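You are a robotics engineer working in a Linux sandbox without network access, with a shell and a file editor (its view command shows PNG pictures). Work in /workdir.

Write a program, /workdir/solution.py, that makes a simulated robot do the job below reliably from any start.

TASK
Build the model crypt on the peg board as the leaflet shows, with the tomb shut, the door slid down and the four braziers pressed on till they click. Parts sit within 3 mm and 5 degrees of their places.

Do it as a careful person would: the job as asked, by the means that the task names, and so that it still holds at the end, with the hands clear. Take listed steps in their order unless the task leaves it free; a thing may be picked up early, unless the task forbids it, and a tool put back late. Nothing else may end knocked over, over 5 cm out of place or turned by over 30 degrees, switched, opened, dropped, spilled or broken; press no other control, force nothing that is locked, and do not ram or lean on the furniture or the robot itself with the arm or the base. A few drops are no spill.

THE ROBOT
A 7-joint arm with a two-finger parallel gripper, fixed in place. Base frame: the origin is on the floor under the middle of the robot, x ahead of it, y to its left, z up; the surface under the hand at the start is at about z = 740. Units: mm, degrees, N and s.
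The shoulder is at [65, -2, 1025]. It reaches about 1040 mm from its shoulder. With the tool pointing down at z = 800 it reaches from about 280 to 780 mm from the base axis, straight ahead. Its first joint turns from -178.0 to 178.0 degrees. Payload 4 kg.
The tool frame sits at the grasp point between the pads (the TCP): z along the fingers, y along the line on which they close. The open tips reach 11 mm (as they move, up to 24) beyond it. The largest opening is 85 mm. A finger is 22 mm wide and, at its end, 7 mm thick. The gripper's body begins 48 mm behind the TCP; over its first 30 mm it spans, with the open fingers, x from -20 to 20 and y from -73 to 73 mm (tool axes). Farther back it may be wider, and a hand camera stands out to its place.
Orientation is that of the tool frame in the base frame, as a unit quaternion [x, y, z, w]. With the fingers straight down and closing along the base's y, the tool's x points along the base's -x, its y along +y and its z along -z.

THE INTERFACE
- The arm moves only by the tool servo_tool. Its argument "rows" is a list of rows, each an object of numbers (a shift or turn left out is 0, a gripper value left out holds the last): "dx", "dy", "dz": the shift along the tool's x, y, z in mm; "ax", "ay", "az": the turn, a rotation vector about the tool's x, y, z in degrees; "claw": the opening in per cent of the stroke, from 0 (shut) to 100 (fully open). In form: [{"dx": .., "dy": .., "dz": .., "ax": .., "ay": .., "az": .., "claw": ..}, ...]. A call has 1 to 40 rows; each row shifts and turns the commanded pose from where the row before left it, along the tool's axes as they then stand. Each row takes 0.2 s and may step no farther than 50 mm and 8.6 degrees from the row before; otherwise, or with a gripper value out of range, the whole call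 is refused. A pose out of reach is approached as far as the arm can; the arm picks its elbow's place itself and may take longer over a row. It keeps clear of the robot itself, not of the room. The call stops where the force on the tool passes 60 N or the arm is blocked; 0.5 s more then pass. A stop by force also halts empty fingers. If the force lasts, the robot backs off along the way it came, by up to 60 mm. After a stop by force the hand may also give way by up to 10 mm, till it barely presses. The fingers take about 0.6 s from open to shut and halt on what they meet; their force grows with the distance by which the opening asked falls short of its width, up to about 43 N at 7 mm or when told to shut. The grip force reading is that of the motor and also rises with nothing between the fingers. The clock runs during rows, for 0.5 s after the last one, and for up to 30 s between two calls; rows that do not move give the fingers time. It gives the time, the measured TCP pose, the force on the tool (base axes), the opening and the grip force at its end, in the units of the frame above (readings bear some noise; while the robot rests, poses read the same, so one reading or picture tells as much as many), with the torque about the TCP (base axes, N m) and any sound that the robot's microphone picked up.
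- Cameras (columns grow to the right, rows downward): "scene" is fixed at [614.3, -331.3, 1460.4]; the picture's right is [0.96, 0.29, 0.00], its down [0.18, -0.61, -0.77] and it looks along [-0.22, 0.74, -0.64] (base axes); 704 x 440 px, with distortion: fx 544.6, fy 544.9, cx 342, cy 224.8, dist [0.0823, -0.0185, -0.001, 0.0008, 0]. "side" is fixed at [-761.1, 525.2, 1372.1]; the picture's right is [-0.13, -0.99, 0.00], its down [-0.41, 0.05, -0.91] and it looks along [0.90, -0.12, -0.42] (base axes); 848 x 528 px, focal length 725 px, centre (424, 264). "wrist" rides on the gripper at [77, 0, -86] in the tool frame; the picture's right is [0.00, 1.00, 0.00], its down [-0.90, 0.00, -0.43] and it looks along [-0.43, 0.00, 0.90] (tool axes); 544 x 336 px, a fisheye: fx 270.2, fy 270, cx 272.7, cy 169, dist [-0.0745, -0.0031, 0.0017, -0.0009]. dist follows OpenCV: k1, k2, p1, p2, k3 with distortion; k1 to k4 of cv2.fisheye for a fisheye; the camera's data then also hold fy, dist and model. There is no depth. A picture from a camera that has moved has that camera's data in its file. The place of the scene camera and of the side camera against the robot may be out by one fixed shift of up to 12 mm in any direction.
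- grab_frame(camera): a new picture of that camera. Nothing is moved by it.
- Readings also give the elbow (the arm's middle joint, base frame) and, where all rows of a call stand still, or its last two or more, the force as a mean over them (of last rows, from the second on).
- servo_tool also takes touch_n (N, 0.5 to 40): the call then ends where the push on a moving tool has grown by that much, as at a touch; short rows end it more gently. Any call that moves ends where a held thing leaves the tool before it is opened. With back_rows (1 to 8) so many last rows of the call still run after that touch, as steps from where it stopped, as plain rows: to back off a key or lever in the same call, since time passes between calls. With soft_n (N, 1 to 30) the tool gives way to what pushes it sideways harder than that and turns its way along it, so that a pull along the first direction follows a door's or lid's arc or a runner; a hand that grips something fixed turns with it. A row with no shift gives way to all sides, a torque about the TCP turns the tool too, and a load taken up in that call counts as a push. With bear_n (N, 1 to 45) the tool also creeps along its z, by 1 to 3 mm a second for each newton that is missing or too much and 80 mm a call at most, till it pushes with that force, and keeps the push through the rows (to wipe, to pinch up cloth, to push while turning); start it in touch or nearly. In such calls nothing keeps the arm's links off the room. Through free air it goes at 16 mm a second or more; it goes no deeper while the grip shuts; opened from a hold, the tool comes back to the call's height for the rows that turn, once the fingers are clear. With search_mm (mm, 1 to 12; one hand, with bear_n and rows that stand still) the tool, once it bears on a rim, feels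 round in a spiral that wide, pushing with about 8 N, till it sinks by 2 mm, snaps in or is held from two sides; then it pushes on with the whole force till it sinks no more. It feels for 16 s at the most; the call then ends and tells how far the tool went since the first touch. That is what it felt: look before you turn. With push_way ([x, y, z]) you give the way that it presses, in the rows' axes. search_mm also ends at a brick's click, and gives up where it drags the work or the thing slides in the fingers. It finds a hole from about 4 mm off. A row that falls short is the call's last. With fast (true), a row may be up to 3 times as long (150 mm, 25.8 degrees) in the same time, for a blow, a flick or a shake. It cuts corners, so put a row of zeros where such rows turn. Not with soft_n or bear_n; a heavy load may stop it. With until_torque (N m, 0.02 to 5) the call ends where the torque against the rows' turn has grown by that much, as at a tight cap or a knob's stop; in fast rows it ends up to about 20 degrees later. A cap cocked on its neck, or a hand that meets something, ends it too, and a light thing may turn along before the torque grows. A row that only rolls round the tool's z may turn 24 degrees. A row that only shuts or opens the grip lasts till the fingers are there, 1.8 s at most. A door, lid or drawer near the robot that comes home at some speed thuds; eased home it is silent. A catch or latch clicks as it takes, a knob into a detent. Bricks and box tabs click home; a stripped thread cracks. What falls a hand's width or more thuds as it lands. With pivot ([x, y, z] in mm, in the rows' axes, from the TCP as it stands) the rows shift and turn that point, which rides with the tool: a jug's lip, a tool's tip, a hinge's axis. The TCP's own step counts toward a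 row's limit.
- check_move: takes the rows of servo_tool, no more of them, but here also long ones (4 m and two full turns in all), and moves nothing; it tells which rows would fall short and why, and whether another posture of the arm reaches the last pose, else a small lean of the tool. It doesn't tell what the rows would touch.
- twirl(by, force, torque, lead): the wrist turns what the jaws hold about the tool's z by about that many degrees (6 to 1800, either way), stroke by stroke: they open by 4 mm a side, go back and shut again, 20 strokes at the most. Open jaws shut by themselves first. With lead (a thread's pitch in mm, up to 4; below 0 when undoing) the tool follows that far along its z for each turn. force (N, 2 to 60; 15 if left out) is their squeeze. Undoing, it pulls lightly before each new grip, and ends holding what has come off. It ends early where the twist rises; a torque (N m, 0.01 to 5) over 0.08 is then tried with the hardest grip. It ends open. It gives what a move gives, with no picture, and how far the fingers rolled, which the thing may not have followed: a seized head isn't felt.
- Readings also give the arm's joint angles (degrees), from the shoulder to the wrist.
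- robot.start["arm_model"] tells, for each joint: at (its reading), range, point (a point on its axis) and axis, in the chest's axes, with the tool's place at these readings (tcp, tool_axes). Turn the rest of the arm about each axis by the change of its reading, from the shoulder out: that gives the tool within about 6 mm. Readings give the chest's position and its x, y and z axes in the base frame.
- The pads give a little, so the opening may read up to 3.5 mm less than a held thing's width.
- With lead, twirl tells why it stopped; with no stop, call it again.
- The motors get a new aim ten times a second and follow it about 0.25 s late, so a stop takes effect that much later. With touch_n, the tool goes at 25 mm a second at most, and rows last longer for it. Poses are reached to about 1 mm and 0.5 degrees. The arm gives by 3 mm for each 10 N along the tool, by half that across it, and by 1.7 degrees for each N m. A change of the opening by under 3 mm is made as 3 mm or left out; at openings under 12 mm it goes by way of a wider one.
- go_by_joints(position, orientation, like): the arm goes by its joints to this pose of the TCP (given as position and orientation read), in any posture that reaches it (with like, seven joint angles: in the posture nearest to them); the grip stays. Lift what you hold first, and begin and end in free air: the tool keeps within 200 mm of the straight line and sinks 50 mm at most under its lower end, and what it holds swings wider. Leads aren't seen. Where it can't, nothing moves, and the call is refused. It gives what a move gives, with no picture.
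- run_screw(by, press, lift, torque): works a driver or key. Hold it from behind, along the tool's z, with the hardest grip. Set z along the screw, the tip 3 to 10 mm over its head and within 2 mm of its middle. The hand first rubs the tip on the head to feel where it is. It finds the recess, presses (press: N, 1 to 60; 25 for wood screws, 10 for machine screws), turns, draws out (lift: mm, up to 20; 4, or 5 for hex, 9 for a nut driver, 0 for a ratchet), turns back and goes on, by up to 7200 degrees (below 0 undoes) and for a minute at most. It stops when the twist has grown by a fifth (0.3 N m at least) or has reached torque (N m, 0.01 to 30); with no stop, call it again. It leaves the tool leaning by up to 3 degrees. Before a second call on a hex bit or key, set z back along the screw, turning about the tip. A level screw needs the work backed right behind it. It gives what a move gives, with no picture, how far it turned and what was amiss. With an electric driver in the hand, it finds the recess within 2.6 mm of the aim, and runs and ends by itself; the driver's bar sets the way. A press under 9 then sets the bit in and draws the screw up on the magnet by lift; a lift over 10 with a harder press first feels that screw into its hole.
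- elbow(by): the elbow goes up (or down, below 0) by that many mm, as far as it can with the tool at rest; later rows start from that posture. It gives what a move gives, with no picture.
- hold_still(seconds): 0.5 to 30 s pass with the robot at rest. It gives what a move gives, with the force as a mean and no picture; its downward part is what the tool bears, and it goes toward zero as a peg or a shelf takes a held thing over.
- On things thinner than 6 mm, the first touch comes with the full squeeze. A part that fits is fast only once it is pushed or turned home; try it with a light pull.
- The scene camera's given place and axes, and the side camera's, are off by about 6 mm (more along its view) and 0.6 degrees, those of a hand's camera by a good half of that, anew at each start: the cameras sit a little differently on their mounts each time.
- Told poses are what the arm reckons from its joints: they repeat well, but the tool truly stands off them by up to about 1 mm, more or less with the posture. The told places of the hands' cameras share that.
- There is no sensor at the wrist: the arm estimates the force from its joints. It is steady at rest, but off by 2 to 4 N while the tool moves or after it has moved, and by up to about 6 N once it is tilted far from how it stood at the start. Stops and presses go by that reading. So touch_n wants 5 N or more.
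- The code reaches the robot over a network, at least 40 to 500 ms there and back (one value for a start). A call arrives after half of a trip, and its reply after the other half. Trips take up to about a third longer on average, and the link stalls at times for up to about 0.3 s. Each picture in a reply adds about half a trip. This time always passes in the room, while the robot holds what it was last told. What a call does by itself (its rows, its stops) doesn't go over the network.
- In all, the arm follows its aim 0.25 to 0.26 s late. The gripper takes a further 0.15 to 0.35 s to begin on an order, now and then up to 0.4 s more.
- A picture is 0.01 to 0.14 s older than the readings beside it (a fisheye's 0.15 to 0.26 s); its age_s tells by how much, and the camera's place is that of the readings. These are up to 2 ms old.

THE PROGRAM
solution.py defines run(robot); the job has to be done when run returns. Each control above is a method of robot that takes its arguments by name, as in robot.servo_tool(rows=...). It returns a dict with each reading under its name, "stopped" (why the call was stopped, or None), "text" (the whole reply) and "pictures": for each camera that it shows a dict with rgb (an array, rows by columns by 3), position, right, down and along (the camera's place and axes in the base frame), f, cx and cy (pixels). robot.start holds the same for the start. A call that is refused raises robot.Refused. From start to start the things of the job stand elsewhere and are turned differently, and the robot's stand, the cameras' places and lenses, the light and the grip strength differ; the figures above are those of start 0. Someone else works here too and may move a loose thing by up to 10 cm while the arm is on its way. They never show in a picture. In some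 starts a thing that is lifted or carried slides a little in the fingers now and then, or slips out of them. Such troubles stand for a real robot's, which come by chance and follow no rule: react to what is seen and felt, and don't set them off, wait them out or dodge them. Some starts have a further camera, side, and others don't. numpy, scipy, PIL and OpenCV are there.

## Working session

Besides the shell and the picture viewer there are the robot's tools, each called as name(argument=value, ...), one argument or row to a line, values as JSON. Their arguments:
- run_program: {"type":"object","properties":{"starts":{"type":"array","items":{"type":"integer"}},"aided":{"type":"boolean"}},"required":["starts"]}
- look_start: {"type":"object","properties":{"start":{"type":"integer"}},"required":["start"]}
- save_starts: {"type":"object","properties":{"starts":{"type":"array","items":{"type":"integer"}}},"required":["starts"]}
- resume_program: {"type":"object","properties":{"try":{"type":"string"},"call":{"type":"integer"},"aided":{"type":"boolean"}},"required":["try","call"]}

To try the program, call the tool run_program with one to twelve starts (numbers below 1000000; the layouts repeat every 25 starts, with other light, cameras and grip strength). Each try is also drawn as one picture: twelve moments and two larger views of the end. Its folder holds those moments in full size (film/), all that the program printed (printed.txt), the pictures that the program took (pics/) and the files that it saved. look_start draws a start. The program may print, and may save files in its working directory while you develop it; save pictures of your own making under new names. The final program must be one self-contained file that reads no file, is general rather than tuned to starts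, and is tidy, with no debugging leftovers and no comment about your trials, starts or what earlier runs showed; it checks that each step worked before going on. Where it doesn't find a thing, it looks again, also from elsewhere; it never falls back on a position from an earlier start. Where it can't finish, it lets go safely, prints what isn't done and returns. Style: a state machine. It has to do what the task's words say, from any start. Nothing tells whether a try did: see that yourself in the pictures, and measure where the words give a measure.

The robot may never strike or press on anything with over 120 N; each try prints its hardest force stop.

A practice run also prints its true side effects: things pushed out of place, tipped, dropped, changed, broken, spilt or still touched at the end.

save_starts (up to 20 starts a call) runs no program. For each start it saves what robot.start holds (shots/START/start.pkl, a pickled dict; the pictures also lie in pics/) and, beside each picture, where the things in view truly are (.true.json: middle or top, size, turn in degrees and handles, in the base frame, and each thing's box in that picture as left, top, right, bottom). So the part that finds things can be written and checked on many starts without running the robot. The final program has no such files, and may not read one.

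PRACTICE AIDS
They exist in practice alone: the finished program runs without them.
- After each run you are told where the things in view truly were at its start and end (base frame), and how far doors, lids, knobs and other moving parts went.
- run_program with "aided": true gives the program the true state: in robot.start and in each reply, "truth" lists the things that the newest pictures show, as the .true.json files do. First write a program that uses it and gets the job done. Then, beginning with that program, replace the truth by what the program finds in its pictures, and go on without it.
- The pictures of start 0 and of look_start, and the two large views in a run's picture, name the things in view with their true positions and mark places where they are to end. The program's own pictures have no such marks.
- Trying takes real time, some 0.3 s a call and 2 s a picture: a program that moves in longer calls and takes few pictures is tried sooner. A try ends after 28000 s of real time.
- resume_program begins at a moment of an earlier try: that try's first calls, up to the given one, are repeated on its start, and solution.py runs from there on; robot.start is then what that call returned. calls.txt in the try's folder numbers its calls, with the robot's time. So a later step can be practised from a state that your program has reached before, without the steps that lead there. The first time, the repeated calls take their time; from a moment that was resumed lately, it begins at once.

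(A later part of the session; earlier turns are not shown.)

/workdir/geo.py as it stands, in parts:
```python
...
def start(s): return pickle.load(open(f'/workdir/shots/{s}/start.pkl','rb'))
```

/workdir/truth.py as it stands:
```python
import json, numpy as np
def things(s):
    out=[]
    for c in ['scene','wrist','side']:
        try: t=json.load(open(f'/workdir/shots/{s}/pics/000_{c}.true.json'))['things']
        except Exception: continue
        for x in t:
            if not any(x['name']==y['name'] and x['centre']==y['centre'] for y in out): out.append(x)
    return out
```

```bash
cd /workdir && cat src/40_survey.py src/45_world.py
```

```text
# ---------------------------------------------------------------- surveying the table

CELL, MAP_CORNER, MAP_SIZE = 2.0, np.array([-350.0, -450.0]), 780
LEAFLET_LEAN, LEAFLET_SECTION = 27.0, ((0, 0), (0, 315), (178, 91))


def best_views(views, point, count):
    """The nearest views that show a point well."""
    around = point + 20 * np.array([(1, 1, 0), (1, -1, 0), (-1, 1, 0), (-1, -1, 0)])
    return sorted((v for v in views if v.shows(around).all()), key=lambda v: np.linalg.norm(v.origin - point))[:count]


def brightness(views, points):
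    return np.mean([view.sample(view.light, view.project(points)) for view in views])


def colour_agreement(view, solids, frame):
    """From 0 to 1, how well a view shows the colours that a posed thing should have."""
    pixels, _, number = view.faces(solids, frame, 400)
    features = view.colour[pixels[:, 1], pixels[:, 0]]
    materials = np.array([s.material for s in solids])[number]
    names = np.unique(materials)
    if not len(names):
        return 0.0
    return np.average([likeness(features[materials == name], name).mean() for name in names],
                      weights=[np.sqrt(np.sum(materials == name)) for name in names])


def judge(views, solids, frame):
    """How much outline a posed thing explains in the views, and from 0 to 1 how well it fits them."""
    length = matched = agreement = 0.0
    for view in views:
        rings = cv2.findContours(view.mask(solids, frame), cv2.RETR_LIST, cv2.CHAIN_APPROX_NONE)[0]
        if rings:
            columns, rows = np.concatenate(rings)[:, 0].T
            weights = view.open[rows, columns] * np.linalg.norm(frame[:3, 3] - view.origin) / view.focal[0]
            offsets = view.into_mat[rows, columns]
            length += weights.sum()
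            matched += weights @ (np.exp(-(offsets / 2.2) ** 4) - 2.0 * (offsets > 2.5))
        agreement += colour_agreement(view, solids, frame) / len(views)
    return matched * agreement, matched * agreement / max(length, 1)


def floor_turned_right(views, frame):
    """Of a floor tile's four quarter turns, the one whose small stones lie where the views show them."""
    turns = [frame @ pose(yaw=yaw) for yaw in (0, 90, 180, 270)]
    return min(turns, key=lambda turned: brightness(views, apply(turned, FLOOR_JOINTS)))


def to_cells(points):
    return (np.asarray(points)[..., :2] - MAP_CORNER) / CELL


def footprint(solids, frame, shape, corner=MAP_CORNER):
    """The cells of a map that lie under a posed thing."""
    image = np.zeros(shape, np.uint8)
    for solid in solids:
        ring = cv2.convexHull(np.float32((apply(frame, solid.corners)[:, :2] - corner) / CELL))
        cv2.fillConvexPoly(image, np.int32(np.round(ring * 8)), 1, shift=3)
    return image


def grown(mask, by):
    """A mask of the map, grown (or shrunk, below zero) by some mm."""
    kernel = cv2.getStructuringElement(cv2.MORPH_ELLIPSE, (2 * int(abs(by) / CELL) + 1,) * 2)
    return (cv2.dilate if by > 0 else cv2.erode)(np.uint8(mask), kernel) > 0


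def blobs(mask, least_area):
    """The connected pieces of a mask, the largest first."""
    count, labels, stats, _ = cv2.connectedComponentsWithStats(np.uint8(mask))
    areas = stats[:, cv2.CC_STAT_AREA] * CELL ** 2
    return [labels == k for k in sorted(range(1, count), key=lambda k: -areas[k]) if areas[k] >= least_area]


class Stencil:
    """A thing's footprint at all turns, for finding where it fills a piece of the map."""

    def __init__(self, solids, rest, step):
        self.rest, self.kernels = rest, {}
        self.half = int(max(np.hypot(*apply(rest, s.corners)[:, :2].T).max() for s in solids) / CELL) + 4
        for yaw in range(0, 360, step):
            inside = footprint(solids, pose(yaw=yaw) @ rest, (2 * self.half + 1,) * 2, -self.half * CELL) > 0
            core, ring = grown(inside, -2), grown(inside, 4) & ~inside
            self.kernels[yaw] = np.float32(core / max(core.sum(), 1) - 0.5 * ring / ring.sum())

    def placings(self, blob):
        left, top, width, height = cv2.boundingRect(np.uint8(blob))
        patch = np.pad(np.float32(blob[top:top + height, left:left + width]), self.half)
        found, chosen = [], []
        for yaw, kernel in self.kernels.items():
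            _, fill, _, (column, row) = cv2.minMaxLoc(cv2.matchTemplate(patch, kernel, cv2.TM_CCORR))
            found.append((fill, yaw, *(MAP_CORNER + CELL * np.array([left + column, top + row]))))
        for fill, yaw, x, y in sorted(found, reverse=True):
            if fill > 0.68 and all(abs((yaw - other + 180) % 360 - 180) > 50 for _, _, other in chosen):
                chosen.append((x, y, yaw))
        return [pose(x, y, yaw=yaw) @ self.rest for x, y, yaw in chosen]


def best_part(views, guesses):
    """Of some guessed parts, the one that explains the views best once it is fitted; None if none fits."""
    best, best_score = None, 0.0
    for guess in guesses:
        frame = fit_outline(views[:3], guess.solids, guess.pose, FLAT, (5, 3), spacing=3).pose
        score, quality = judge(views, guess.solids, frame)
        if quality > 0.3 and score > best_score:
            best, best_score = Part(guess.kind, frame, quality), score
    if best and best.kind == 'floor' and best.pose[2, 2] > 0.9:
        best.pose = floor_turned_right(views[:3], best.pose)
    return best


def unexplained(view, things, points):
    """Which of the points on the table the view shows as neither mat nor one of the things."""
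    known = np.zeros(view.open.shape, np.uint8)
    for thing in things:
        known |= view.mask(thing.solids, thing.pose)
    strange = np.float32(view.into_mat < 0) * view.open * (1 - cv2.dilate(known, np.ones((7, 7))))
    return view.sample(strange, view.project(points)) > 0.5


class Survey:
    """What a set of views shows of the table: the bare mat, and what stands on it."""

    def __init__(self, views, table):
        self.views, self.table = views, table
        x, y = np.meshgrid(*(start + CELL * np.arange(MAP_SIZE) for start in MAP_CORNER))
        self.points = np.stack([x, y, np.full_like(x, table + 5)], -1)
        self.mat, steepest, rgb = np.zeros(x.shape, bool), np.zeros(x.shape), np.zeros(self.points.shape)
        for view in views:
            pixels = view.project(self.points)
            steep = unit(view.origin - self.points)[..., 2] * (view.sample(view.open, pixels) > 0.99)
            self.mat |= (steep > 0.6) & (view.sample(view.into_mat, pixels) > 0.9)
            better = steep > steepest
            rgb[better], steepest[better] = view.sample(view.rgb, pixels)[better], steep[better]
        self.colour = colour_features(rgb)
        self.top = np.zeros(x.shape, np.uint8)
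        for mat in blobs(self.mat, 50000)[:1]:
            cv2.fillConvexPoly(self.top, cv2.convexHull(cv2.findNonZero(np.uint8(mat))), 1)
        self.taken = grown(self.top, -6) & ~self.mat

    def cover(self, thing, margin=6):
        return grown(footprint(thing.solids, thing.pose, self.mat.shape), margin)

    def board(self):
        """A rough pose for the middle of the peg board's top, true but for quarter turns; or None."""
        dark = self.taken & grown(grown(likeness(self.colour, 'board') > 0.3, 16), -16)
        stencil = Stencil([block((-94, 94), (-94, 94), (-1, 0))], pose(z=self.table + BOARD_HEIGHT), 3)
        for blob in blobs(grown(grown(dark, -10), 10), 20000):
            for frame in stencil.placings(blob):
                return frame
        return None

    def leaflets(self, facing):
        """The leaflets, as wedges that lean back from the straight white edges that face the robot."""
        paper = (self.colour[..., 2] > 0.3) & (self.colour[..., 1] > -0.2)
        ahead = np.int32(np.round(3 * pose(yaw=facing)[1::-1, 0]))
        edge = self.taken & grown(self.mat, 2) & np.roll(self.mat, ahead, (0, 1)) & np.roll(paper, -ahead, (0, 1))
        points, found = self.points[edge & np.roll(self.taken, -5 * ahead, (0, 1))], []
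        while len(points) > 50:
            lines = []
            for yaw in facing + np.arange(-40, 40, 0.5):
                depth = np.sort(points @ pose(yaw=yaw)[:3, 0])
                counts = np.searchsorted(depth, depth + 4) - np.arange(len(depth))
                lines.append((counts.max(), yaw, depth[counts.argmax()] + 2))
            _, yaw, depth = max(lines)
            frame = pose(yaw=yaw) @ pose(depth, 0, self.table)
            behind, along, _ = apply(inverse(frame), points).T
            line = np.sort(along[np.abs(behind) < 4])
            run = max(np.split(line, np.flatnonzero(np.diff(line) > 90) + 1), key=len)
            if len(run) < 40:
                break
            wedge = Solid([(x, y, z) for x, z in LEAFLET_SECTION for y in (run[0] - 9, run[-1] + 9)], 'stone')
            found.append(Thing([wedge], frame @ pose(pitch=LEAFLET_LEAN), 6))
            points = points[(behind < -8) | (along < run[0] - 20) | (along > run[-1] + 20)]
        return found

    def card(self):
        """The area of the large, flat sheets of card."""
        area = np.zeros_like(self.mat)
        for blob in blobs(grown(grown(self.taken & (likeness(self.colour, 'wood') > 0.3), -4), 4), 10000):
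            area |= grown(grown(blob, 12), -6)
        return area

    def parts(self, area, rests):
        """The parts found within an area of the map, and what is left of that area."""
        stencils = [(kind, Stencil(Part(kind, rest).solids, pose(z=self.table) @ rest, 6)) for kind, rest in rests]
        parts, pieces = [], blobs(area, 100)
        while pieces:
            blob = pieces.pop()
            views = best_views(self.views, self.points[blob].mean(0), 6)
            guesses = (Part(kind, frame) for kind, stencil in stencils for frame in stencil.placings(blob))
            part = best_part(views, guesses) if views else None
            if part:
                parts.append(part)
                area = area & ~self.cover(part)
                pieces += blobs(grown(grown(blob & area, -2), 2), 100)
        return parts, area

    def beyond(self, area, things):
        """That much of an area as isn't merely hidden behind the things."""
        return area & np.any([unexplained(view, things, self.points) for view in self.views], 0)

    def columns(self, area, height=None):
        """Upright blocks over an area of the map, as high as the views leave room for."""
        things = []
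        for blob in blobs(area, 40):
            points = self.points[blob]
            squares = np.int32((points[:, :2] - points[:, :2].min(0)) // 70) @ [1, 1000]
            for square in np.unique(squares):
                cells = points[squares == square]
                (x, y), (length, width), yaw = cv2.minAreaRect(np.float32(cells[:, :2]))
                top = height or self.height_over(cells[::len(cells) // 60 + 1])
                solid = block((-length / 2 - 2, length / 2 + 2), (-width / 2 - 2, width / 2 + 2), (0, top))
                things.append(Thing([solid], pose(x, y, self.table, yaw), 3 + max(top - 100, 0) / 10))
        return things

    def height_over(self, cells):
        levels = np.arange(5, 300, 5)
        points = cells[:, None] + levels[:, None] * [0, 0, 1]
        free = np.zeros(points.shape[:2], bool)
        free[:, -1] = True
        for view in self.views:
            pixels = view.project(points)
            free |= (view.sample(view.into_mat, pixels) > 0.9) & (view.sample(view.open, pixels) > 0.99)
        return 5.0 + levels[free.argmax(1).max()]


class World:
    """All that is known of the table: the crypt so far, the loose parts, and whatever is in the way."""

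    def __init__(self, table):
        self.table, self.board = table, None
        self.built, self.loose, self.leaflets, self.clutter = {}, [], [], []
        self.bare = np.zeros((MAP_SIZE, MAP_SIZE), bool)

    def crypt(self):
        if self.board is None:
            return []
        return [Thing(BOARD, self.board, 0)] + [Thing(SOLIDS[slot.kind], self.board @ frame, 0)
                                                for slot, frame in self.built.items()]

    def things(self, but=None):
        return [t for t in self.crypt() + self.loose + self.leaflets + self.clutter if t is not but]

    def obstacles(self, but=None, floor=0.0):
        """Boxes round all things but one, and round the table up to some height above it."""
        table = Boxes(pose(z=self.table + floor - 100), (2000, 2000, 100))
        return Boxes.join([table] + [thing.boxes() for thing in self.things(but)])

    def missing(self):
        """The kinds of which fewer parts are known than are still needed."""
        return {kind for kind in SOLIDS if sum(part.kind == kind for part in self.loose)
                < sum(slot.kind == kind and slot not in self.built for slot in SLOTS)}

    def take_in(self, survey):
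        """Replaces what was known of the loose things by what a survey shows."""
        self.leaflets = survey.leaflets(bearing(self.board[:3, 3])) or self.leaflets
        card = survey.card()
        area = survey.taken & ~card
        for thing in self.leaflets + self.crypt()[:1]:
            area &= ~survey.cover(thing)
        self.loose, self.clutter = [], []
        self.loose, area = survey.parts(survey.beyond(area, self.things()), USUAL_RESTS)
        fallen = [(kind, rest) for kind, rest in FALLEN_RESTS if kind in self.missing()]
        found, area = survey.parts(survey.beyond(area, self.things()), fallen)
        self.loose += found
        area = grown(grown(survey.beyond(area, self.things()), -2), 2)
        self.clutter = survey.columns(area) + survey.columns(card, 6)
        self.bare = survey.mat & grown(survey.top, -6)
        for part in self.loose:
            self.bare |= survey.cover(part)

    def disturbed(self, view, place):
        """Whether the view shows something new on the mat near a place."""
        axis = np.arange(-130, 131, CELL)
        x, y = np.meshgrid(place[0] + axis, place[1] + axis)
        points = np.stack([x, y, np.full_like(x, self.table)], -1)
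        bare = View.sample(np.float32(grown(self.bare, -4)), to_cells(points)) > 0.99
        bare &= unit(view.origin - points)[..., 2] > 0.55
        return bool(blobs(grown(bare & unexplained(view, self.things(), points), -2), 100))
```

```bash
cd /workdir && cat exp/base.py dev.py; cat /tmp/t8.py
```

```text
import numpy as np, pickle
from scipy.spatial.transform import Rotation as Rot
np.set_printoptions(precision=2,suppress=True,linewidth=200)
def frame(x=0,y=0,z=0,yaw=0,pitch=0,roll=0):
    T=np.eye(4); T[:3,:3]=Rot.from_euler('ZYX',[yaw,pitch,roll],degrees=True).as_matrix(); T[:3,3]=x,y,z; return T
inv=np.linalg.inv
DOWN=frame(pitch=180)
def ik(T):
    W=T[:3,3]-309.5*T[:3,2]-[60,0,1024.8]; a,b=420.8,314.3; D=np.linalg.norm(W)
    j1=np.arctan2(W[1],W[0]); j4=np.pi-np.arccos(np.clip((a*a+b*b-D*D)/(2*a*b),-1,1))
    j2=np.arccos(W[2]/D)-np.arccos(np.clip((a*a+D*D-b*b)/(2*a*D),-1,1))
    M=Rot.from_euler('ZY',[j1,j2+j4]).as_matrix().T@T[:3,:3]@np.diag([-1.,-1,1])
    return np.degrees([j1,j2,0,j4,-np.arctan2(M[1,2],M[0,2]),np.arccos(M[2,2]),-np.arctan2(M[2,1],-M[2,0])])
def tip(w): return -33.0+np.sqrt(57.15**2-(w/2-4.9)**2)
class A:
    def __init__(s,robot): s.robot=robot; s.r=robot.start; s.log=[]
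    @property
    def T(s):
        T=np.eye(4); T[:3,:3]=Rot.from_quat(s.r['orientation']).as_matrix(); T[:3,3]=s.r['position']; return T
    def say(s,tag=''):
        r=s.r; extra={k:v for k,v in r.items() if k not in ('stopped','text','t','position','orientation','contact_force','mean force','ft_torque','gripper_width','finger_force','joint angles','elbow',"joints allow a turn about the tool's z of",'chest position','chest axes','pictures','truth','arm_model')}
        print(tag,'t',r['t'],'p',r['position'],'F',r.get('mean force',r['contact_force']),'w',r['gripper_width'],r['finger_force'],(r['stopped'] or '')[:50],{k:v for k,v in extra.items() if not k.startswith('stopped')} or '')
    def rows(s,poses,claw=None,still=2,**kw):
        rows=[]; T=s.T
        for U in poses:
            D=inv(T)@U; T=U
            rows.append(dict(zip(['dx','dy','dz','ax','ay','az'],map(float,[*D[:3,3],*Rot.from_matrix(D[:3,:3]).as_rotvec(degrees=True)]))))
        rows+=[{'dx':0.0} for _ in range(still)]
        if claw is not None: rows[0]['claw']=float(np.clip(claw/.85,0,100))
        for k in range(0,len(rows),40):
            s.r=s.robot.servo_tool(rows=rows[k:k+40],**kw)
            if s.r['stopped']: break
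    def line(s,U,step=35,**kw):
        T=s.T; rv=Rot.from_matrix(T[:3,:3].T@U[:3,:3]).as_rotvec()
        n=int(max(np.linalg.norm(U[:3,3]-T[:3,3])/step,np.degrees(np.linalg.norm(rv))/8))+1
        P=[]
        for i in range(1,n+1):
            V=np.eye(4); V[:3,:3]=T[:3,:3]@Rot.from_rotvec(rv*i/n).as_matrix(); V[:3,3]=T[:3,3]+(U[:3,3]-T[:3,3])*i/n; P.append(V)
        s.rows(P,**kw)
    def transit(s,U,h=900,**kw):
        T=s.T; A_=T.copy(); A_[2,3]=max(h,T[2,3]); B=U.copy(); B[2,3]=max(h,U[2,3])
        if A_[2,3]-T[2,3]>2: s.line(A_,still=0)
        qa,qb=ik(A_),ik(B); n=int(max(np.linalg.norm(B[:3,3]-A_[:3,3])/35,(abs(qb-qa)[[0,1,3,4,5,6]].sum())/9))+2
        P=[]
        for i in range(1,n+1):
            q=np.radians(qa+(qb-qa)*i/n); V=np.eye(4)
            V[:3,:3]=(Rot.from_euler('ZY',[q[0],q[1]+q[3]])*Rot.from_euler('ZYZ',[-q[4],q[5],np.pi-q[6]])).as_matrix(); V[:3,3]=A_[:3,3]+(B[:3,3]-A_[:3,3])*i/n; P.append(V)
        Q=[];T=s.T
        for V in P:
            rv=Rot.from_matrix(T[:3,:3].T@V[:3,:3]).as_rotvec()
            if np.degrees(np.linalg.norm(rv))>8:
                H=np.eye(4); H[:3,:3]=T[:3,:3]@Rot.from_rotvec(rv/2).as_matrix(); H[:3,3]=(T[:3,3]+V[:3,3])/2; Q.append(H)
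            Q.append(V); T=V
        s.rows(Q,**kw); s.line(U)
    def up(s,dz,**kw): s.line(frame(z=dz)@s.T,**kw)
    def grip(s,w): s.rows([],claw=w,still=2)
    def joints(s,U):
        s.r=s.robot.go_by_joints(position=list(map(float,U[:3,3])),orientation=list(map(float,Rot.from_matrix(U[:3,:3]).as_quat())),like=list(map(float,ik(U))))
    def pic(s,name,cam='wrist'):
        g=s.robot.grab_frame(camera=cam); s.log.append((name,g['pictures'][cam],{k:v for k,v in s.r.items() if k!='pictures'})); return g
    def save(s): pickle.dump(s.log,open('log.pkl','wb'))

def truth(a,name,near):
    g=a.robot.grab_frame(camera='scene'); T=g['truth']; T=T['things'] if isinstance(T,dict) else T
    t=min([t for t in T if name in t['name']],key=lambda t:np.hypot(t['centre'][0]-near[0],t['centre'][1]-near[1]))
    return t
def pick(a,name,near,G,w,z0=740):
    for k in range(3):
        t=truth(a,name,near); P=frame(t['centre'][0],t['centre'][1],z0,yaw=t['yaw'])
        a.transit(frame(z=70)@P@G,claw=w,h=900)
        u=truth(a,name,near)
        if u['centre']==t['centre']: break
    a.pic('pre '+name); a.line(frame(z=8)@P@G); a.line(P@G); a.grip(0); a.say('grip '+name); a.pic('grip '+name)
    return inv(P)@a.T
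def rel(a,B,G):
    D=inv(B)@a.T@inv(G); return np.r_[D[:3,3],Rot.from_matrix(D[:3,:3]).as_rotvec(degrees=True)]
def probe(a,B,G,offs,h=12,f=12):
    for dx,dy,yaw in offs:
        U=frame(z=h)@B@frame(dx,dy,0,yaw)@G
        a.line(U); a.line(U); r0=rel(a,B,G)
        a.up(-h-4,step=2,touch_n=f,still=0); print((dx,dy,yaw),r0,'->',rel(a,B,G),end=' '); a.say()
        if (dx,dy,yaw)!=(0,0,0): a.up(h+2)
def release(a,w,push=3):
    a.up(-push); a.say('  push'); a.up(push-1); a.grip(w); a.up(70)
def best(P,B,Gs):
    return min(Gs,key=lambda G:max(abs(ik(P@G)[6]),abs(ik(B@G)[6])))
"""dev helpers: load the concatenated program as a module"""
import glob, types, pickle, json, sys, time
import numpy as np, cv2
np.set_printoptions(precision=2,suppress=True,linewidth=200)
src=''.join(open(f).read() for f in sorted(glob.glob('/workdir/src/*.py')))
open('/workdir/prog.py','w').write(src.rstrip()+'\n')
from prog import *
import prog
def tool_of(r):
    T=pose(*r['position']); T[:3,:3]=Rotation.from_quat(r['orientation']).as_matrix(); return T
def logviews(path,corr=np.eye(4)):
    return [(n,View(c,tool_of(r),r['gripper_width'],corr)) for n,c,r in pickle.load(open(path,'rb')) if c.get('model')=='fisheye']
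def draw(view,items,centre,half=60,zoom=4,reach=3):
    """crop round a 3D point, with outlines (red) and found edges (yellow)"""
    c=view.project(centre); h=int(half*270/np.linalg.norm(np.asarray(centre)-view.origin)); n=zoom*100; k=n/(2*h)
    M=np.float32([[k,0,n/2-k*c[0]],[0,k,n/2-k*c[1]]])
    im=cv2.warpAffine(np.uint8(np.clip(view.rgb[...,::-1]*(0.6+0.4*view.open[...,None])*1.15,0,255)),M,(n,n),flags=cv2.INTER_CUBIC)
    for solids,frame in items:
        p,px,nm=view.outline(solids,frame,2.0)
        if not len(p): continue
        o,_=view.mat_edges(px,nm,reach)
        for q,d,e in zip(px,nm,o):
            cv2.circle(im,tuple(np.int32((M@[*q,1])*8)),8,(0,0,255),-1,cv2.LINE_AA,3)
            if np.isfinite(e): cv2.circle(im,tuple(np.int32((M@[*(q+e*d),1])*8)),8,(0,255,255),-1,cv2.LINE_AA,3)
    return im
def sheet(ims,cols,path='/workdir/v/a.png'):
    ims=list(ims)+[np.zeros_like(ims[0])]*(-len(ims)%cols)
    cv2.imwrite(path,np.vstack([np.hstack(ims[i:i+cols]) for i in range(0,len(ims),cols)]))
def yaw_of(T): return np.degrees(np.arctan2(T[1,0],T[0,0]))
KIND={'floor':'floor','wall':'wall','doorway':'doorway','corner':'corner','model tomb':'tomb','lid':'lid','plank':'door','brazier':'brazier'}
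def true_parts(T):
    out=[]
    for t in T:
        k=[v for n,v in KIND.items() if n in t['name']]
        if not k: continue
        k=k[0]; x,y,z=t['centre']
        P=pose(x,y,749,t['yaw']+180)@pose(pitch=84)@pose(z=-14.5) if k=='brazier' else pose(x,y,744 if k=='door' else 740,t['yaw'])
        out.append((k,P))
    return out
def world_picture(W,n=780):
    im=np.zeros(W.bare.shape+(3,),np.uint8); im[W.bare]=(0,80,0)
    for L,c in ((W.leaflets,(200,200,200)),(W.crypt(),(128,128,128)),(W.clutter,None),(W.loose,(255,200,0))):
        for p in L:
            h=p.solids[0].half[2]*2; S=[block((0,200),p.solids[0].corners[[0,2],1],(0,1))] if L is W.leaflets else p.solids
            im[footprint(S,p.pose,W.bare.shape)>0]=c or ((80,160,200) if h<7 else (0,0,255) if h>90 else (255,0,255))
    return cv2.resize(im[::-1],(n,n),interpolation=cv2.INTER_AREA)
import sys; sys.path.insert(0,'/workdir')
from dev import *
from truth import things
cal=pickle.load(open('/workdir/cal.pkl','rb')); ims=[]; Ws={}
for s,(C,B) in cal.items():
    L=logviews(f'/workdir/runs/011_start{s}/log.pkl'); V0=[v for n,v in L if n=='survey']
    t=time.time(); S=Survey(V0,740); b=S.board(); C,b2=calibrate([v for n,v in L if n in('survey','cal')],b); t1=time.time()-t
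    t=time.time(); S=Survey(V0,b2[2,3]-14); W=World(S.table); W.board=b2; W.take_in(S); t2=time.time()-t; Ws[s]=W
    print(s,'board',to_vector(inverse(B)@b2)[[0,1,5]],round(t1,1),round(t2,1),'leaf',[(int(yaw_of(f.pose)),int(f.solids[0].half[1]*2)) for f in W.leaflets],len(W.loose),'cols',[int(c.solids[0].half[2]*2) for c in W.clutter if c.solids[0].half[2]>3])
    T=true_parts(things(s)); o=[]
    for p in W.loose:
        k,Q=min(T,key=lambda t:np.linalg.norm(t[1][:2,3]-p.pose[:2,3])); d,a=distance(Q,p.pose)
        if k in('tomb','lid','door'): a=min(a,180-a)
        if not(k==p.kind and d<3 and a<8) and not(p.kind=='brazier' and d>30): o.append(f'{p.kind[:5]}{p.quality:.2f}({k[:4]} {d:.0f} {a:.0f})')
    print('   ',min(p.quality for p in W.loose),W.missing(),' '.join(sorted(o)))
    ims.append(world_picture(W,450))
sheet(ims,4); pickle.dump(Ws,open('/workdir/worlds.pkl','wb'))
```

```bash
cd /workdir && (python /tmp/t8.py > /tmp/t8.out 2>&1 &) ; cat truth.py; ls shots | head -30; ls start0/pics runs; python -c "
from truth import things
for t in things(0): print(t)
"
```

```text
import json, numpy as np
def things(s):
    out=[]
    for c in ['scene','wrist','side']:
        try: t=json.load(open(f'/workdir/shots/{s}/pics/000_{c}.true.json'))['things']
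        except Exception: continue
        for x in t:
            if not any(x['name']==y['name'] and x['centre']==y['centre'] for y in out): out.append(x)
    return out
0
1
10
11
12
13
14
15
16
17
18
19
2
20
21
22
23
24
3
4
5
6
7
8
9
runs:
003_start0
004_start0
005_start0
006_start0
007_start0
008_start0
009_start0
010_start0
011_start1
011_start11
011_start2
011_start20
011_start21
011_start3
011_start5
011_start8

start0/pics:
000_scene.json
000_scene.png
000_side.json
000_side.png
000_wrist.json
000_wrist.png
{'name': 'peg board', 'centre': [381.0, 348.0, 752.0], 'size': [184.0, 196.0, 24.0], 'yaw': -43.0, 'tilt': 0, 'foot_top_z': [740.0, 764.0], 'box': [254, 224, 397, 329]}
{'name': 'pegged floor tile', 'centre': [527.0, 243.0, 749.0], 'size': [51.0, 51.0, 18.0], 'yaw': -75.0, 'tilt': 0, 'foot_top_z': [740.0, 757.0], 'box': [373, 320, 406, 350]}
{'name': 'crypt wall tile', 'centre': [87.0, 423.0, 771.0], 'size': [51.0, 51.0, 63.0], 'yaw': -117.0, 'tilt': 0, 'foot_top_z': [740.0, 803.0], 'box': [181, 194, 216, 232]}
{'name': 'crypt wall tile', 'centre': [236.0, 643.0, 771.0], 'size': [51.0, 51.0, 63.0], 'yaw': -154.0, 'tilt': 0, 'foot_top_z': [740.0, 803.0], 'box': [292, 153, 316, 181]}
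{'name': 'crypt wall tile', 'centre': [648.0, 158.0, 771.0], 'size': [51.0, 51.0, 63.0], 'yaw': -112.0, 'tilt': 0, 'foot_top_z': [740.0, 803.0], 'box': [433, 369, 489, 423]}
{'name': 'grooved doorway tile', 'centre': [638.0, 303.0, 766.0], 'size': [51.0, 51.0, 53.0], 'yaw': 28.0, 'tilt': 0, 'foot_top_z': [740.0, 793.0], 'box': [443, 290, 483, 339]}
{'name': 'crypt corner tile', 'centre': [172.0, 350.0, 777.0], 'size': [51.0, 51.0, 74.0], 'yaw': 82.0, 'tilt': 0, 'foot_top_z': [740.0, 814.0], 'box': [197, 217, 240, 264]}
{'name': 'crypt corner tile', 'centre': [774.0, 309.0, 777.0], 'size': [51.0, 51.0, 74.0], 'yaw': -62.0, 'tilt': 0, 'foot_top_z': [740.0, 814.0], 'box': [527, 299, 582, 357]}
{'name': 'crypt corner tile', 'centre': [399.0, 104.0, 777.0], 'size': [51.0, 51.0, 74.0], 'yaw': 99.0, 'tilt': 0, 'foot_top_z': [740.0, 814.0], 'box': [260, 347, 304, 406]}
{'name': 'crypt corner tile', 'centre': [266.0, 543.0, 777.0], 'size': [51.0, 51.0, 74.0], 'yaw': -102.0, 'tilt': 0, 'foot_top_z': [740.0, 814.0], 'box': [285, 169, 318, 212]}
{'name': 'model tomb', 'centre': [292.0, 458.0, 749.0], 'size': [24.0, 42.0, 18.0], 'yaw': -14.0, 'tilt': 0, 'foot_top_z': [740.0, 758.0], 'box': [288, 214, 310, 237]}
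{'name': 'tomb lid', 'centre': [484.0, 131.0, 746.0], 'size': [26.0, 44.0, 13.0], 'yaw': -73.0, 'tilt': 0, 'foot_top_z': [740.0, 753.0], 'box': [329, 376, 359, 393]}
{'name': 'model plank door', 'centre': [205.0, 442.0, 769.0], 'size': [50.0, 11.0, 50.0], 'yaw': -65.0, 'tilt': 0, 'foot_top_z': [744.0, 794.0], 'box': [250, 197, 257, 222]}
{'name': 'model brazier', 'centre': [414.0, 499.0, 749.0], 'size': [18.0, 18.0, 29.0], 'yaw': 117.0, 'tilt': 84, 'foot_top_z': [739.0, 760.0], 'box': [357, 217, 367, 228]}
{'name': 'model brazier', 'centre': [320.0, 170.0, 749.0], 'size': [18.0, 18.0, 29.0], 'yaw': 96.0, 'tilt': 84, 'foot_top_z': [739.0, 760.0], 'box': [247, 329, 261, 346]}
{'name': 'model brazier', 'centre': [226.0, 262.0, 749.0], 'size': [18.0, 18.0, 29.0], 'yaw': 116.0, 'tilt': 84, 'foot_top_z': [739.0, 760.0], 'box': [220, 278, 231, 292]}
```

View /workdir/start0/pics/000_scene.png

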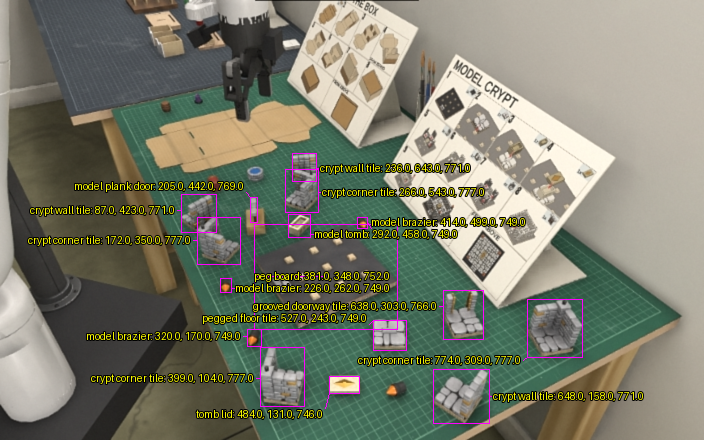

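```bash
cd /workdir && ls -la exp && for f in exp/e3.py exp/e4.py exp/e5.py exp/e6.py; do echo "## $f"; cat $f; done 2>/dev/null | head -200
```

```text
total 40
drwxr-xr-x 2 agent agent 4096 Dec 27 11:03 .
drwxr-xr-x 9 agent agent 4096 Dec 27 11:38 ..
-rw-r--r-- 1 agent agent 5149 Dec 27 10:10 base.py
-rw-r--r-- 1 agent agent 1420 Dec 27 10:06 e1.py
-rw-r--r-- 1 agent agent 1200 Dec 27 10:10 e2.py
-rw-r--r-- 1 agent agent 1665 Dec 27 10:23 e3.py
-rw-r--r-- 1 agent agent 1780 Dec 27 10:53 e4.py
-rw-r--r-- 1 agent agent 1027 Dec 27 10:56 e5.py
-rw-r--r-- 1 agent agent 2368 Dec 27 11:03 e6.py
## exp/e3.py
def run(robot):
    a=A(robot)
    B=frame(384.85,352.68,754,yaw=-43.36); p=51.8
    a.r=robot.hold_still(seconds=.5)
    tg=B@frame(0,-p,yaw=180)
    G=inv(frame(638,303,740,yaw=28))@frame(629.1,320.3,790.7,yaw=28+90)@DOWN
    if (inv(tg)@a.T@inv(G))[0,0]<0: G=G@frame(yaw=180)
    for dy in (3,2,1,0,-1):
        U=frame(z=15)@tg@frame(0,dy)@G; a.line(U); a.line(U); a.up(-18,step=2,touch_n=10,still=0); print(dy,rel(a,tg,G)); a.up(10)
    U=frame(z=15)@tg@frame(0,-.7)@G; a.line(U); a.line(U)
    a.rows([],still=3,bear_n=15,search_mm=3); print(a.r['text']); print(rel(a,tg,G))
    a.up(2); a.grip(70); a.up(70)
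    def job(name,near,target,g,w,offs,z0=740,h=12,out=(0,0),wo=None):
        t=truth(a,name,near); P=frame(t['centre'][0],t['centre'][1],z0,yaw=t['yaw'])
        G=best(P,target,[x@DOWN for x in g]+[x@frame(yaw=180)@DOWN for x in g])
        G=pick(a,name,near,G,w,z0)
        a.transit(frame(z=75)@target@frame(*out)@G,h=930); a.pic('above '+name)
        a.line(frame(z=h)@target@frame(*out)@G); a.say('low')
        probe(a,target,G,offs+[(0,0,0)],h); a.pic('down '+name)
        a.rows([],still=3,bear_n=15,search_mm=3); a.say('search'); print(rel(a,target,G))
        a.up(3); a.grip(wo or w); a.up(70); a.pic('after '+name)
    C=[frame(9,19.9,38+tip(11)),frame(-19.9,-9,38+tip(11),yaw=90)]
    job('corner',(172,350),B@frame(-p,-p,yaw=90),C,30,[],h=8,out=(-4,4))
    job('corner',(266,543),B@frame(-p,p,yaw=0),C,30,[],h=8,out=(-4,4))
    job('corner',(399,104),B@frame(p,-p,yaw=180),C,30,[],h=8,out=(-4,4))
    job('plank',(205,442),B@frame(0,-p-19.9,13),[frame(0,0,38+tip(11))],30,[(0,3,0),(0,2,0),(3,0,0),(2,0,0)],z0=744,h=46)
    a.save()
## exp/e4.py
def run(robot):
    a=A(robot)
    B=frame(384.85,352.68,754,yaw=-43.36); p=51.8; q=p+17.4
    a.r=robot.hold_still(seconds=.5)
    def lying(t):
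        # brazier frame: z along the axis, origin at base, y horizontal
        return frame(*t['centre'][:2],749,yaw=t['yaw']+180)@frame(pitch=84)@frame(z=-14.5)
    def G_(alpha,flip,a0=8):
        # alpha: angle of the tool from the brazier's axis
        return frame(z=a0)@frame(pitch=-alpha)@DOWN@frame(yaw=180*flip)@frame(z=-tip(18))
    def cost(T):
        j=ik(T); return max(abs(j[6])/165,abs(j[4])/130,abs(j[5]-66)/46,(100-j[3])/85)
    def grab(near,flips=(0,1)):
        t=truth(a,'brazier',near); P=lying(t)
        G=min([G_(45,f) for f in flips],key=lambda G:cost(P@G)); print(ik(P@G),(P@G)[:3,3],(P@G)[:3,0],(P@G)[:3,2])
        a.transit(frame(z=50)@P@G,claw=36,h=930); print(truth(a,'brazier',near)['centre'],t['centre']); a.pic('pre')
        a.line(frame(z=8)@P@G,step=5,touch_n=10); a.line(P@G,step=4); a.say('at'); a.grip(0); a.say('grip'); a.pic('grip')
        G=inv(P)@a.T; a.up(40); a.pic('lifted'); a.say('lifted')
        return G
    G=grab((320,170),(1,))
    pin=B@frame(-q,q,67)
    tg=min([pin@frame(yaw=y) for y in range(0,360,10)],key=lambda T:cost(T@G)); print(ik(tg@G),(tg@G)[:3,0],(tg@G)[:3,2])
    a.transit(frame(z=25)@tg@G,h=930); a.pic('above')
    for dx,dy in ((3,0),(0,3),(2,0),(0,2),(0,0)):
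        U=frame(z=11)@tg@frame(dx,dy)@G; a.line(U); a.line(U); r0=rel(a,tg,G)
        a.up(-14,step=1,touch_n=6,still=0); print(dx,dy,r0,rel(a,tg,G),end=' '); a.say()
        if dx or dy: a.up(8)
    a.pic('touch')
    for k in range(7):
        a.up(-1.5); print(rel(a,tg,G),end=' '); a.say()
    a.pic('pressed')
    a.up(7); a.say('relax');  a.grip(34); a.up(40); a.pic('after')
    a.save()
## exp/e5.py
def run(robot):
    a=A(robot)
    B=frame(384.85,352.68,754,yaw=-43.36); p=51.8; q=p+17.4
    a.r=robot.hold_still(seconds=.5); a.say()
    a.up(-14); T0=a.T; a.say('T0')
    ex=np.array([.65,-.28,0]); ex/=np.linalg.norm(ex); ey=np.cross([0,0,1],ex)
    print(a.T[:3,0],a.T[:3,2])
    c=np.array([367.2,456.2,0])
    def at(dx,dy,z):
        U=T0.copy(); U[:3,3]=c+ex*dx+ey*dy+[0,0,z]; return U
    for dx,dy in ((2,0),(1,0),(0,1.5),(0,-1.5),(0,-2.5)):
        a.line(at(dx,dy,856)); a.line(at(dx,dy,856)); d0=a.T[:3,3]-c
        a.up(-12,step=1,touch_n=5,still=0); d=a.T[:3,3]-c; print(dx,dy,np.array([d0@ex,d0@ey]),np.array([d@ex,d@ey,d[2]]),end=' '); a.say(); a.up(8)
    a.line(at(-2.5,1,855)); a.line(at(-2.5,1,855))
    a.rows([],still=3,bear_n=20,search_mm=4,push_way=list(map(float,a.T[:3,:3].T@[0,0,-1]))); print(a.r['text']); a.pic('searched')
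    for k in range(5):
        a.up(-2); a.say()
    a.pic('pressed')
    for k in range(8):
        a.up(3); a.say()
    a.grip(34); a.up(40); a.pic('after')
    a.save()
## exp/e6.py
def view(a,pos,az,pitch):
    R=frame(yaw=az)@frame(pitch=-(pitch+25.45))@frame(yaw=180)@DOWN
    R[:3,3]=np.array(pos)-R[:3,:3]@[77,0,-86]; return R
def run(robot):
    a=A(robot); first=True
    def polar(r,az,z): return [60+r*np.cos(np.radians(az)),r*np.sin(np.radians(az)),z]
    for r,z,pitch,azs in ((400,1130,0,(80,55,30,5)),(650,1130,8,(0,20,40,60,80))):
        for az in azs:
            U=view(a,polar(r,az,z),az,pitch)
            if first: a.joints(U); first=False
            a.line(U); a.pic('survey')
    g=a.pic('scene','scene'); T=g['truth']; T=T['things'] if isinstance(T,dict) else T
    b=[t for t in T if 'board' in t['name']][0]['centre']; az=np.degrees(np.arctan2(b[1],b[0]-60))
    for dy,tilt in ((0,30),(70,10),(-70,10),(0,0),(120,0),(-120,0)):
        U=frame(b[0],b[1],757,yaw=az)@frame(pitch=-tilt)@frame(yaw=180+dy)@DOWN@frame(35,0,-130)
        U[:3,3]-=max(0,np.hypot(*(U[:2,3]-309.5*U[:2,2]-[60,0]))-680)*np.array([np.cos(np.radians(az)),np.sin(np.radians(az)),0])
        a.line(U); a.pic('cal')
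    c=[t for t in T if 'wall' in t['name'] and np.hypot(t['centre'][0]-60,t['centre'][1])<640]
    c+=[t for t in T if 'corner' in t['name'] and np.hypot(t['centre'][0]-60,t['centre'][1])<600]
    for t in c[:4]:
        P=frame(t['centre'][0],t['centre'][1],740,yaw=t['yaw']); g=frame(9 if 'corner' in t['name'] else 0,19.9,40+tip(11))
        G=best(P,P,[g@DOWN,g@frame(yaw=180)@DOWN]); t0=t
        G=pick(a,t['name'],t['centre'],G,30); T0=a.T; P=T0@inv(G)
        if a.r['gripper_width']<5: a.grip(30); a.up(80); continue
        def log(tag):
            g=a.pic(tag); TT=g['truth']; TT=TT['things'] if isinstance(TT,dict) else TT
            E=a.T@inv(G)@frame(z=t['size'][2]/2)
            u=min([x for x in TT if x['name']==t['name']] or [t],key=lambda x:np.linalg.norm(np.array(x['centre'])-E[:3,3]))
            print('   ',tag,(inv(E)@[*u['centre'],1])[:3],u['tilt'],a.r['t'],a.r['position'],a.r['gripper_width'],a.r['stopped'] or '',a.r.get('heard',''))
            return a.r['gripper_width']>5
        a.up(100); ok=log('lifted')
        if ok:
            U=a.T; U[:2,3]=b[:2]; U[:2,3]+=.3*(np.array([60,0])-U[:2,3]); a.line(U); ok=log('carried')
        if ok: a.line(frame(z=100)@T0); ok=log('back')
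        if ok:
            a.up(-80); a.up(-24,step=3,touch_n=8); log('down')
        a.grip(30); a.up(90)
    a.save()
```

```bash
cd /workdir && python -c "
import pickle
s=pickle.load(open('shots/0/start.pkl','rb'))
for k,v in s.items():
    if k!='pictures': print(k,':',str(v)[:1200])
print({k:(v if k!='rgb' else v.shape) for k,v in s['pictures']['wrist'].items()})
"; tail -30 runs/010_start0/printed.txt | cut -c1-260
```

```text
stopped : None
text : t: 0.0
position: [239.6, 429.8, 1026.5]
orientation: [-0.001, 1.0, -0.001, 0.0]
contact_force: [0.0, 0.0, 0.0]
ft_torque: [0.0, 0.0, 0.0]
gripper_width: 85.1
finger_force: 0.0
joint angles: [67.0, 22.6, -0.3, 81.7, 0.1, 75.8, 112.8]
elbow: [127.9, 147.0, 1413.1]
chest position: [0.2, 0.1, 1024.8]
chest axes: [[1.0, 0.0, 0.0], [0.0, 1.0, 0.0], [0.0, 0.0, 1.0]]
t : 0.0
position : [239.6, 429.8, 1026.5]
orientation : [-0.001, 1.0, -0.001, 0.0]
contact_force : [0.0, 0.0, 0.0]
ft_torque : [0.0, 0.0, 0.0]
gripper_width : 85.1
finger_force : 0.0
joint angles : [67.0, 22.6, -0.3, 81.7, 0.1, 75.8, 112.8]
elbow : [127.9, 147.0, 1413.1]
chest position : [0.2, 0.1, 1024.8]
chest axes : [[1.0, 0.0, 0.0], [0.0, 1.0, 0.0], [0.0, 0.0, 1.0]]
arm_model : {'at': [66.98, 22.6, -0.28, 81.65, 0.1, 75.83, 112.84], 'range': [[-175.0, 175.0], [-126.0, 126.0], [-175.0, 175.0], [2.0, 145.0], [-175.0, 175.0], [-117.0, 117.0], [-175.0, 175.0]], 'point': [[60.0, 0.0, -128.4], [64.9, -2.1, 0.0], [102.4, 69.8, 194.2], [128.2, 146.7, 388.5], [200.3, 335.5, 337.1], [239.8, 430.3, 311.1], [239.5, 430.1, 143.6]], 'axis': [[0.0, 0.0, 1.0], [-0.9204, 0.391, 0.0], [-0.1503, -0.3537, -0.9232], [-0.9222, 0.3868, 0.0019], [-0.3744, -0.894, 0.2463], [-0.9223, 0.3864, 0.0002], [0.0008, 0.0013, 1.0]], 'slides': [False, False, False, False, False, False, False],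 'tcp': [239.4, 429.9, 1.6], 'tool_axes': [[-1.0, -0.0019, 0.0008], [-0.0019, 1.0, -0.0013], [-0.0008, -0.0013, -1.0]]}
{'position': array([ 162.5,  429.5, 1113. ]), 'right': array([-9.e-04,  1.e+00, -8.e-04]), 'down': array([0.9029, 0.0011, 0.4297]), 'along': array([ 4.297e-01, -3.000e-04, -9.029e-01]), 'f': 270.2, 'cx': 272.7, 'cy': 169.0, 'fy': 270.0, 'dist': array([-0.0745, -0.0031,  0.0017, -0.0009]), 'model': 'fisheye', 'age_s': 0.255, 'rgb': (336, 544, 3)}
0 -2.5 [-0.9  -2.46] [ -0.21  -2.05 853.  ]  t 669.5 p [366.2, 454.4, 853.0] F [5.2, 1.5, 1.6] w 18.0 42.6 stopped in row 9: the force on the tool changed by 
t: 681.2
position: [367.5, 455.5, 845.6]
orientation: [0.899, -0.182, 0.39, 0.076]
contact_force: [1.7, 0.8, 2.2]
mean force: [3.01, 0.12, 9.82]
ft_torque: [0.0, 0.53, 0.06]
gripper_width: 18.0
finger_force: 42.1
joint angles: [87.7, 52.5, 14.3, 84.2, 40.4, 61.2, -126.2]
elbow: [79.2, 334.0, 1280.0]
joints allow a turn about the tool's z of: [80.0, -320.0]
the tool went since the first touch: [1.9, -3.1, -7.4]
chest position: [0.2, 0.1, 1024.8]
chest axes: [[1.0, 0.0, 0.0], [0.0, 1.0, 0.0], [0.0, 0.0, 1.0]]
heard: snap
stopped in row 3: it sank and bears again, or is held from two sides; the commanded pose is now the measured one
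 t 682.8 p [367.4, 455.7, 845.6] F [1.64, 0.07, 4.6] w 18.0 42.5  
 t 684.2 p [367.4, 455.8, 845.5] F [1.06, -0.43, 7.95] w 18.0 42.5  
 t 685.5 p [367.5, 456.0, 845.5] F [0.5, -0.96, 11.32] w 18.0 42.5  
 t 686.8 p [367.5, 456.3, 845.5] F [-0.02, -1.48, 14.67] w 18.0 42.6  
 t 688.1 p [367.7, 456.6, 845.4] F [-0.39, -2.0, 17.96] w 18.0 42.3  
 t 689.8 p [368.0, 456.7, 845.5] F [0.11, -1.57, 14.89] w 18.0 42.6  
 t 691.1 p [368.0, 456.5, 845.6] F [1.63, -0.44, 8.65] w 18.0 42.5  
 t 692.5 p [367.9, 456.3, 845.6] F [2.88, 0.61, 4.35] w 18.0 42.8  
 t 693.8 p [367.7, 456.0, 846.3] F [2.46, 0.67, -0.81] w 18.0 42.6  
 t 695.1 p [367.9, 456.3, 849.3] F [2.28, 0.91, -0.32] w 18.0 42.7  
 t 696.4 p [368.1, 456.0, 852.3] F [3.23, 0.23, -1.3] w 18.0 43.2  
 t 697.7 p [368.2, 455.8, 855.4] F [2.24, 1.01, -1.59] w 18.0 43.0  
 t 699.0 p [367.5, 455.2, 858.4] F [2.39, 0.77, -2.61] w 18.0 42.4  
```

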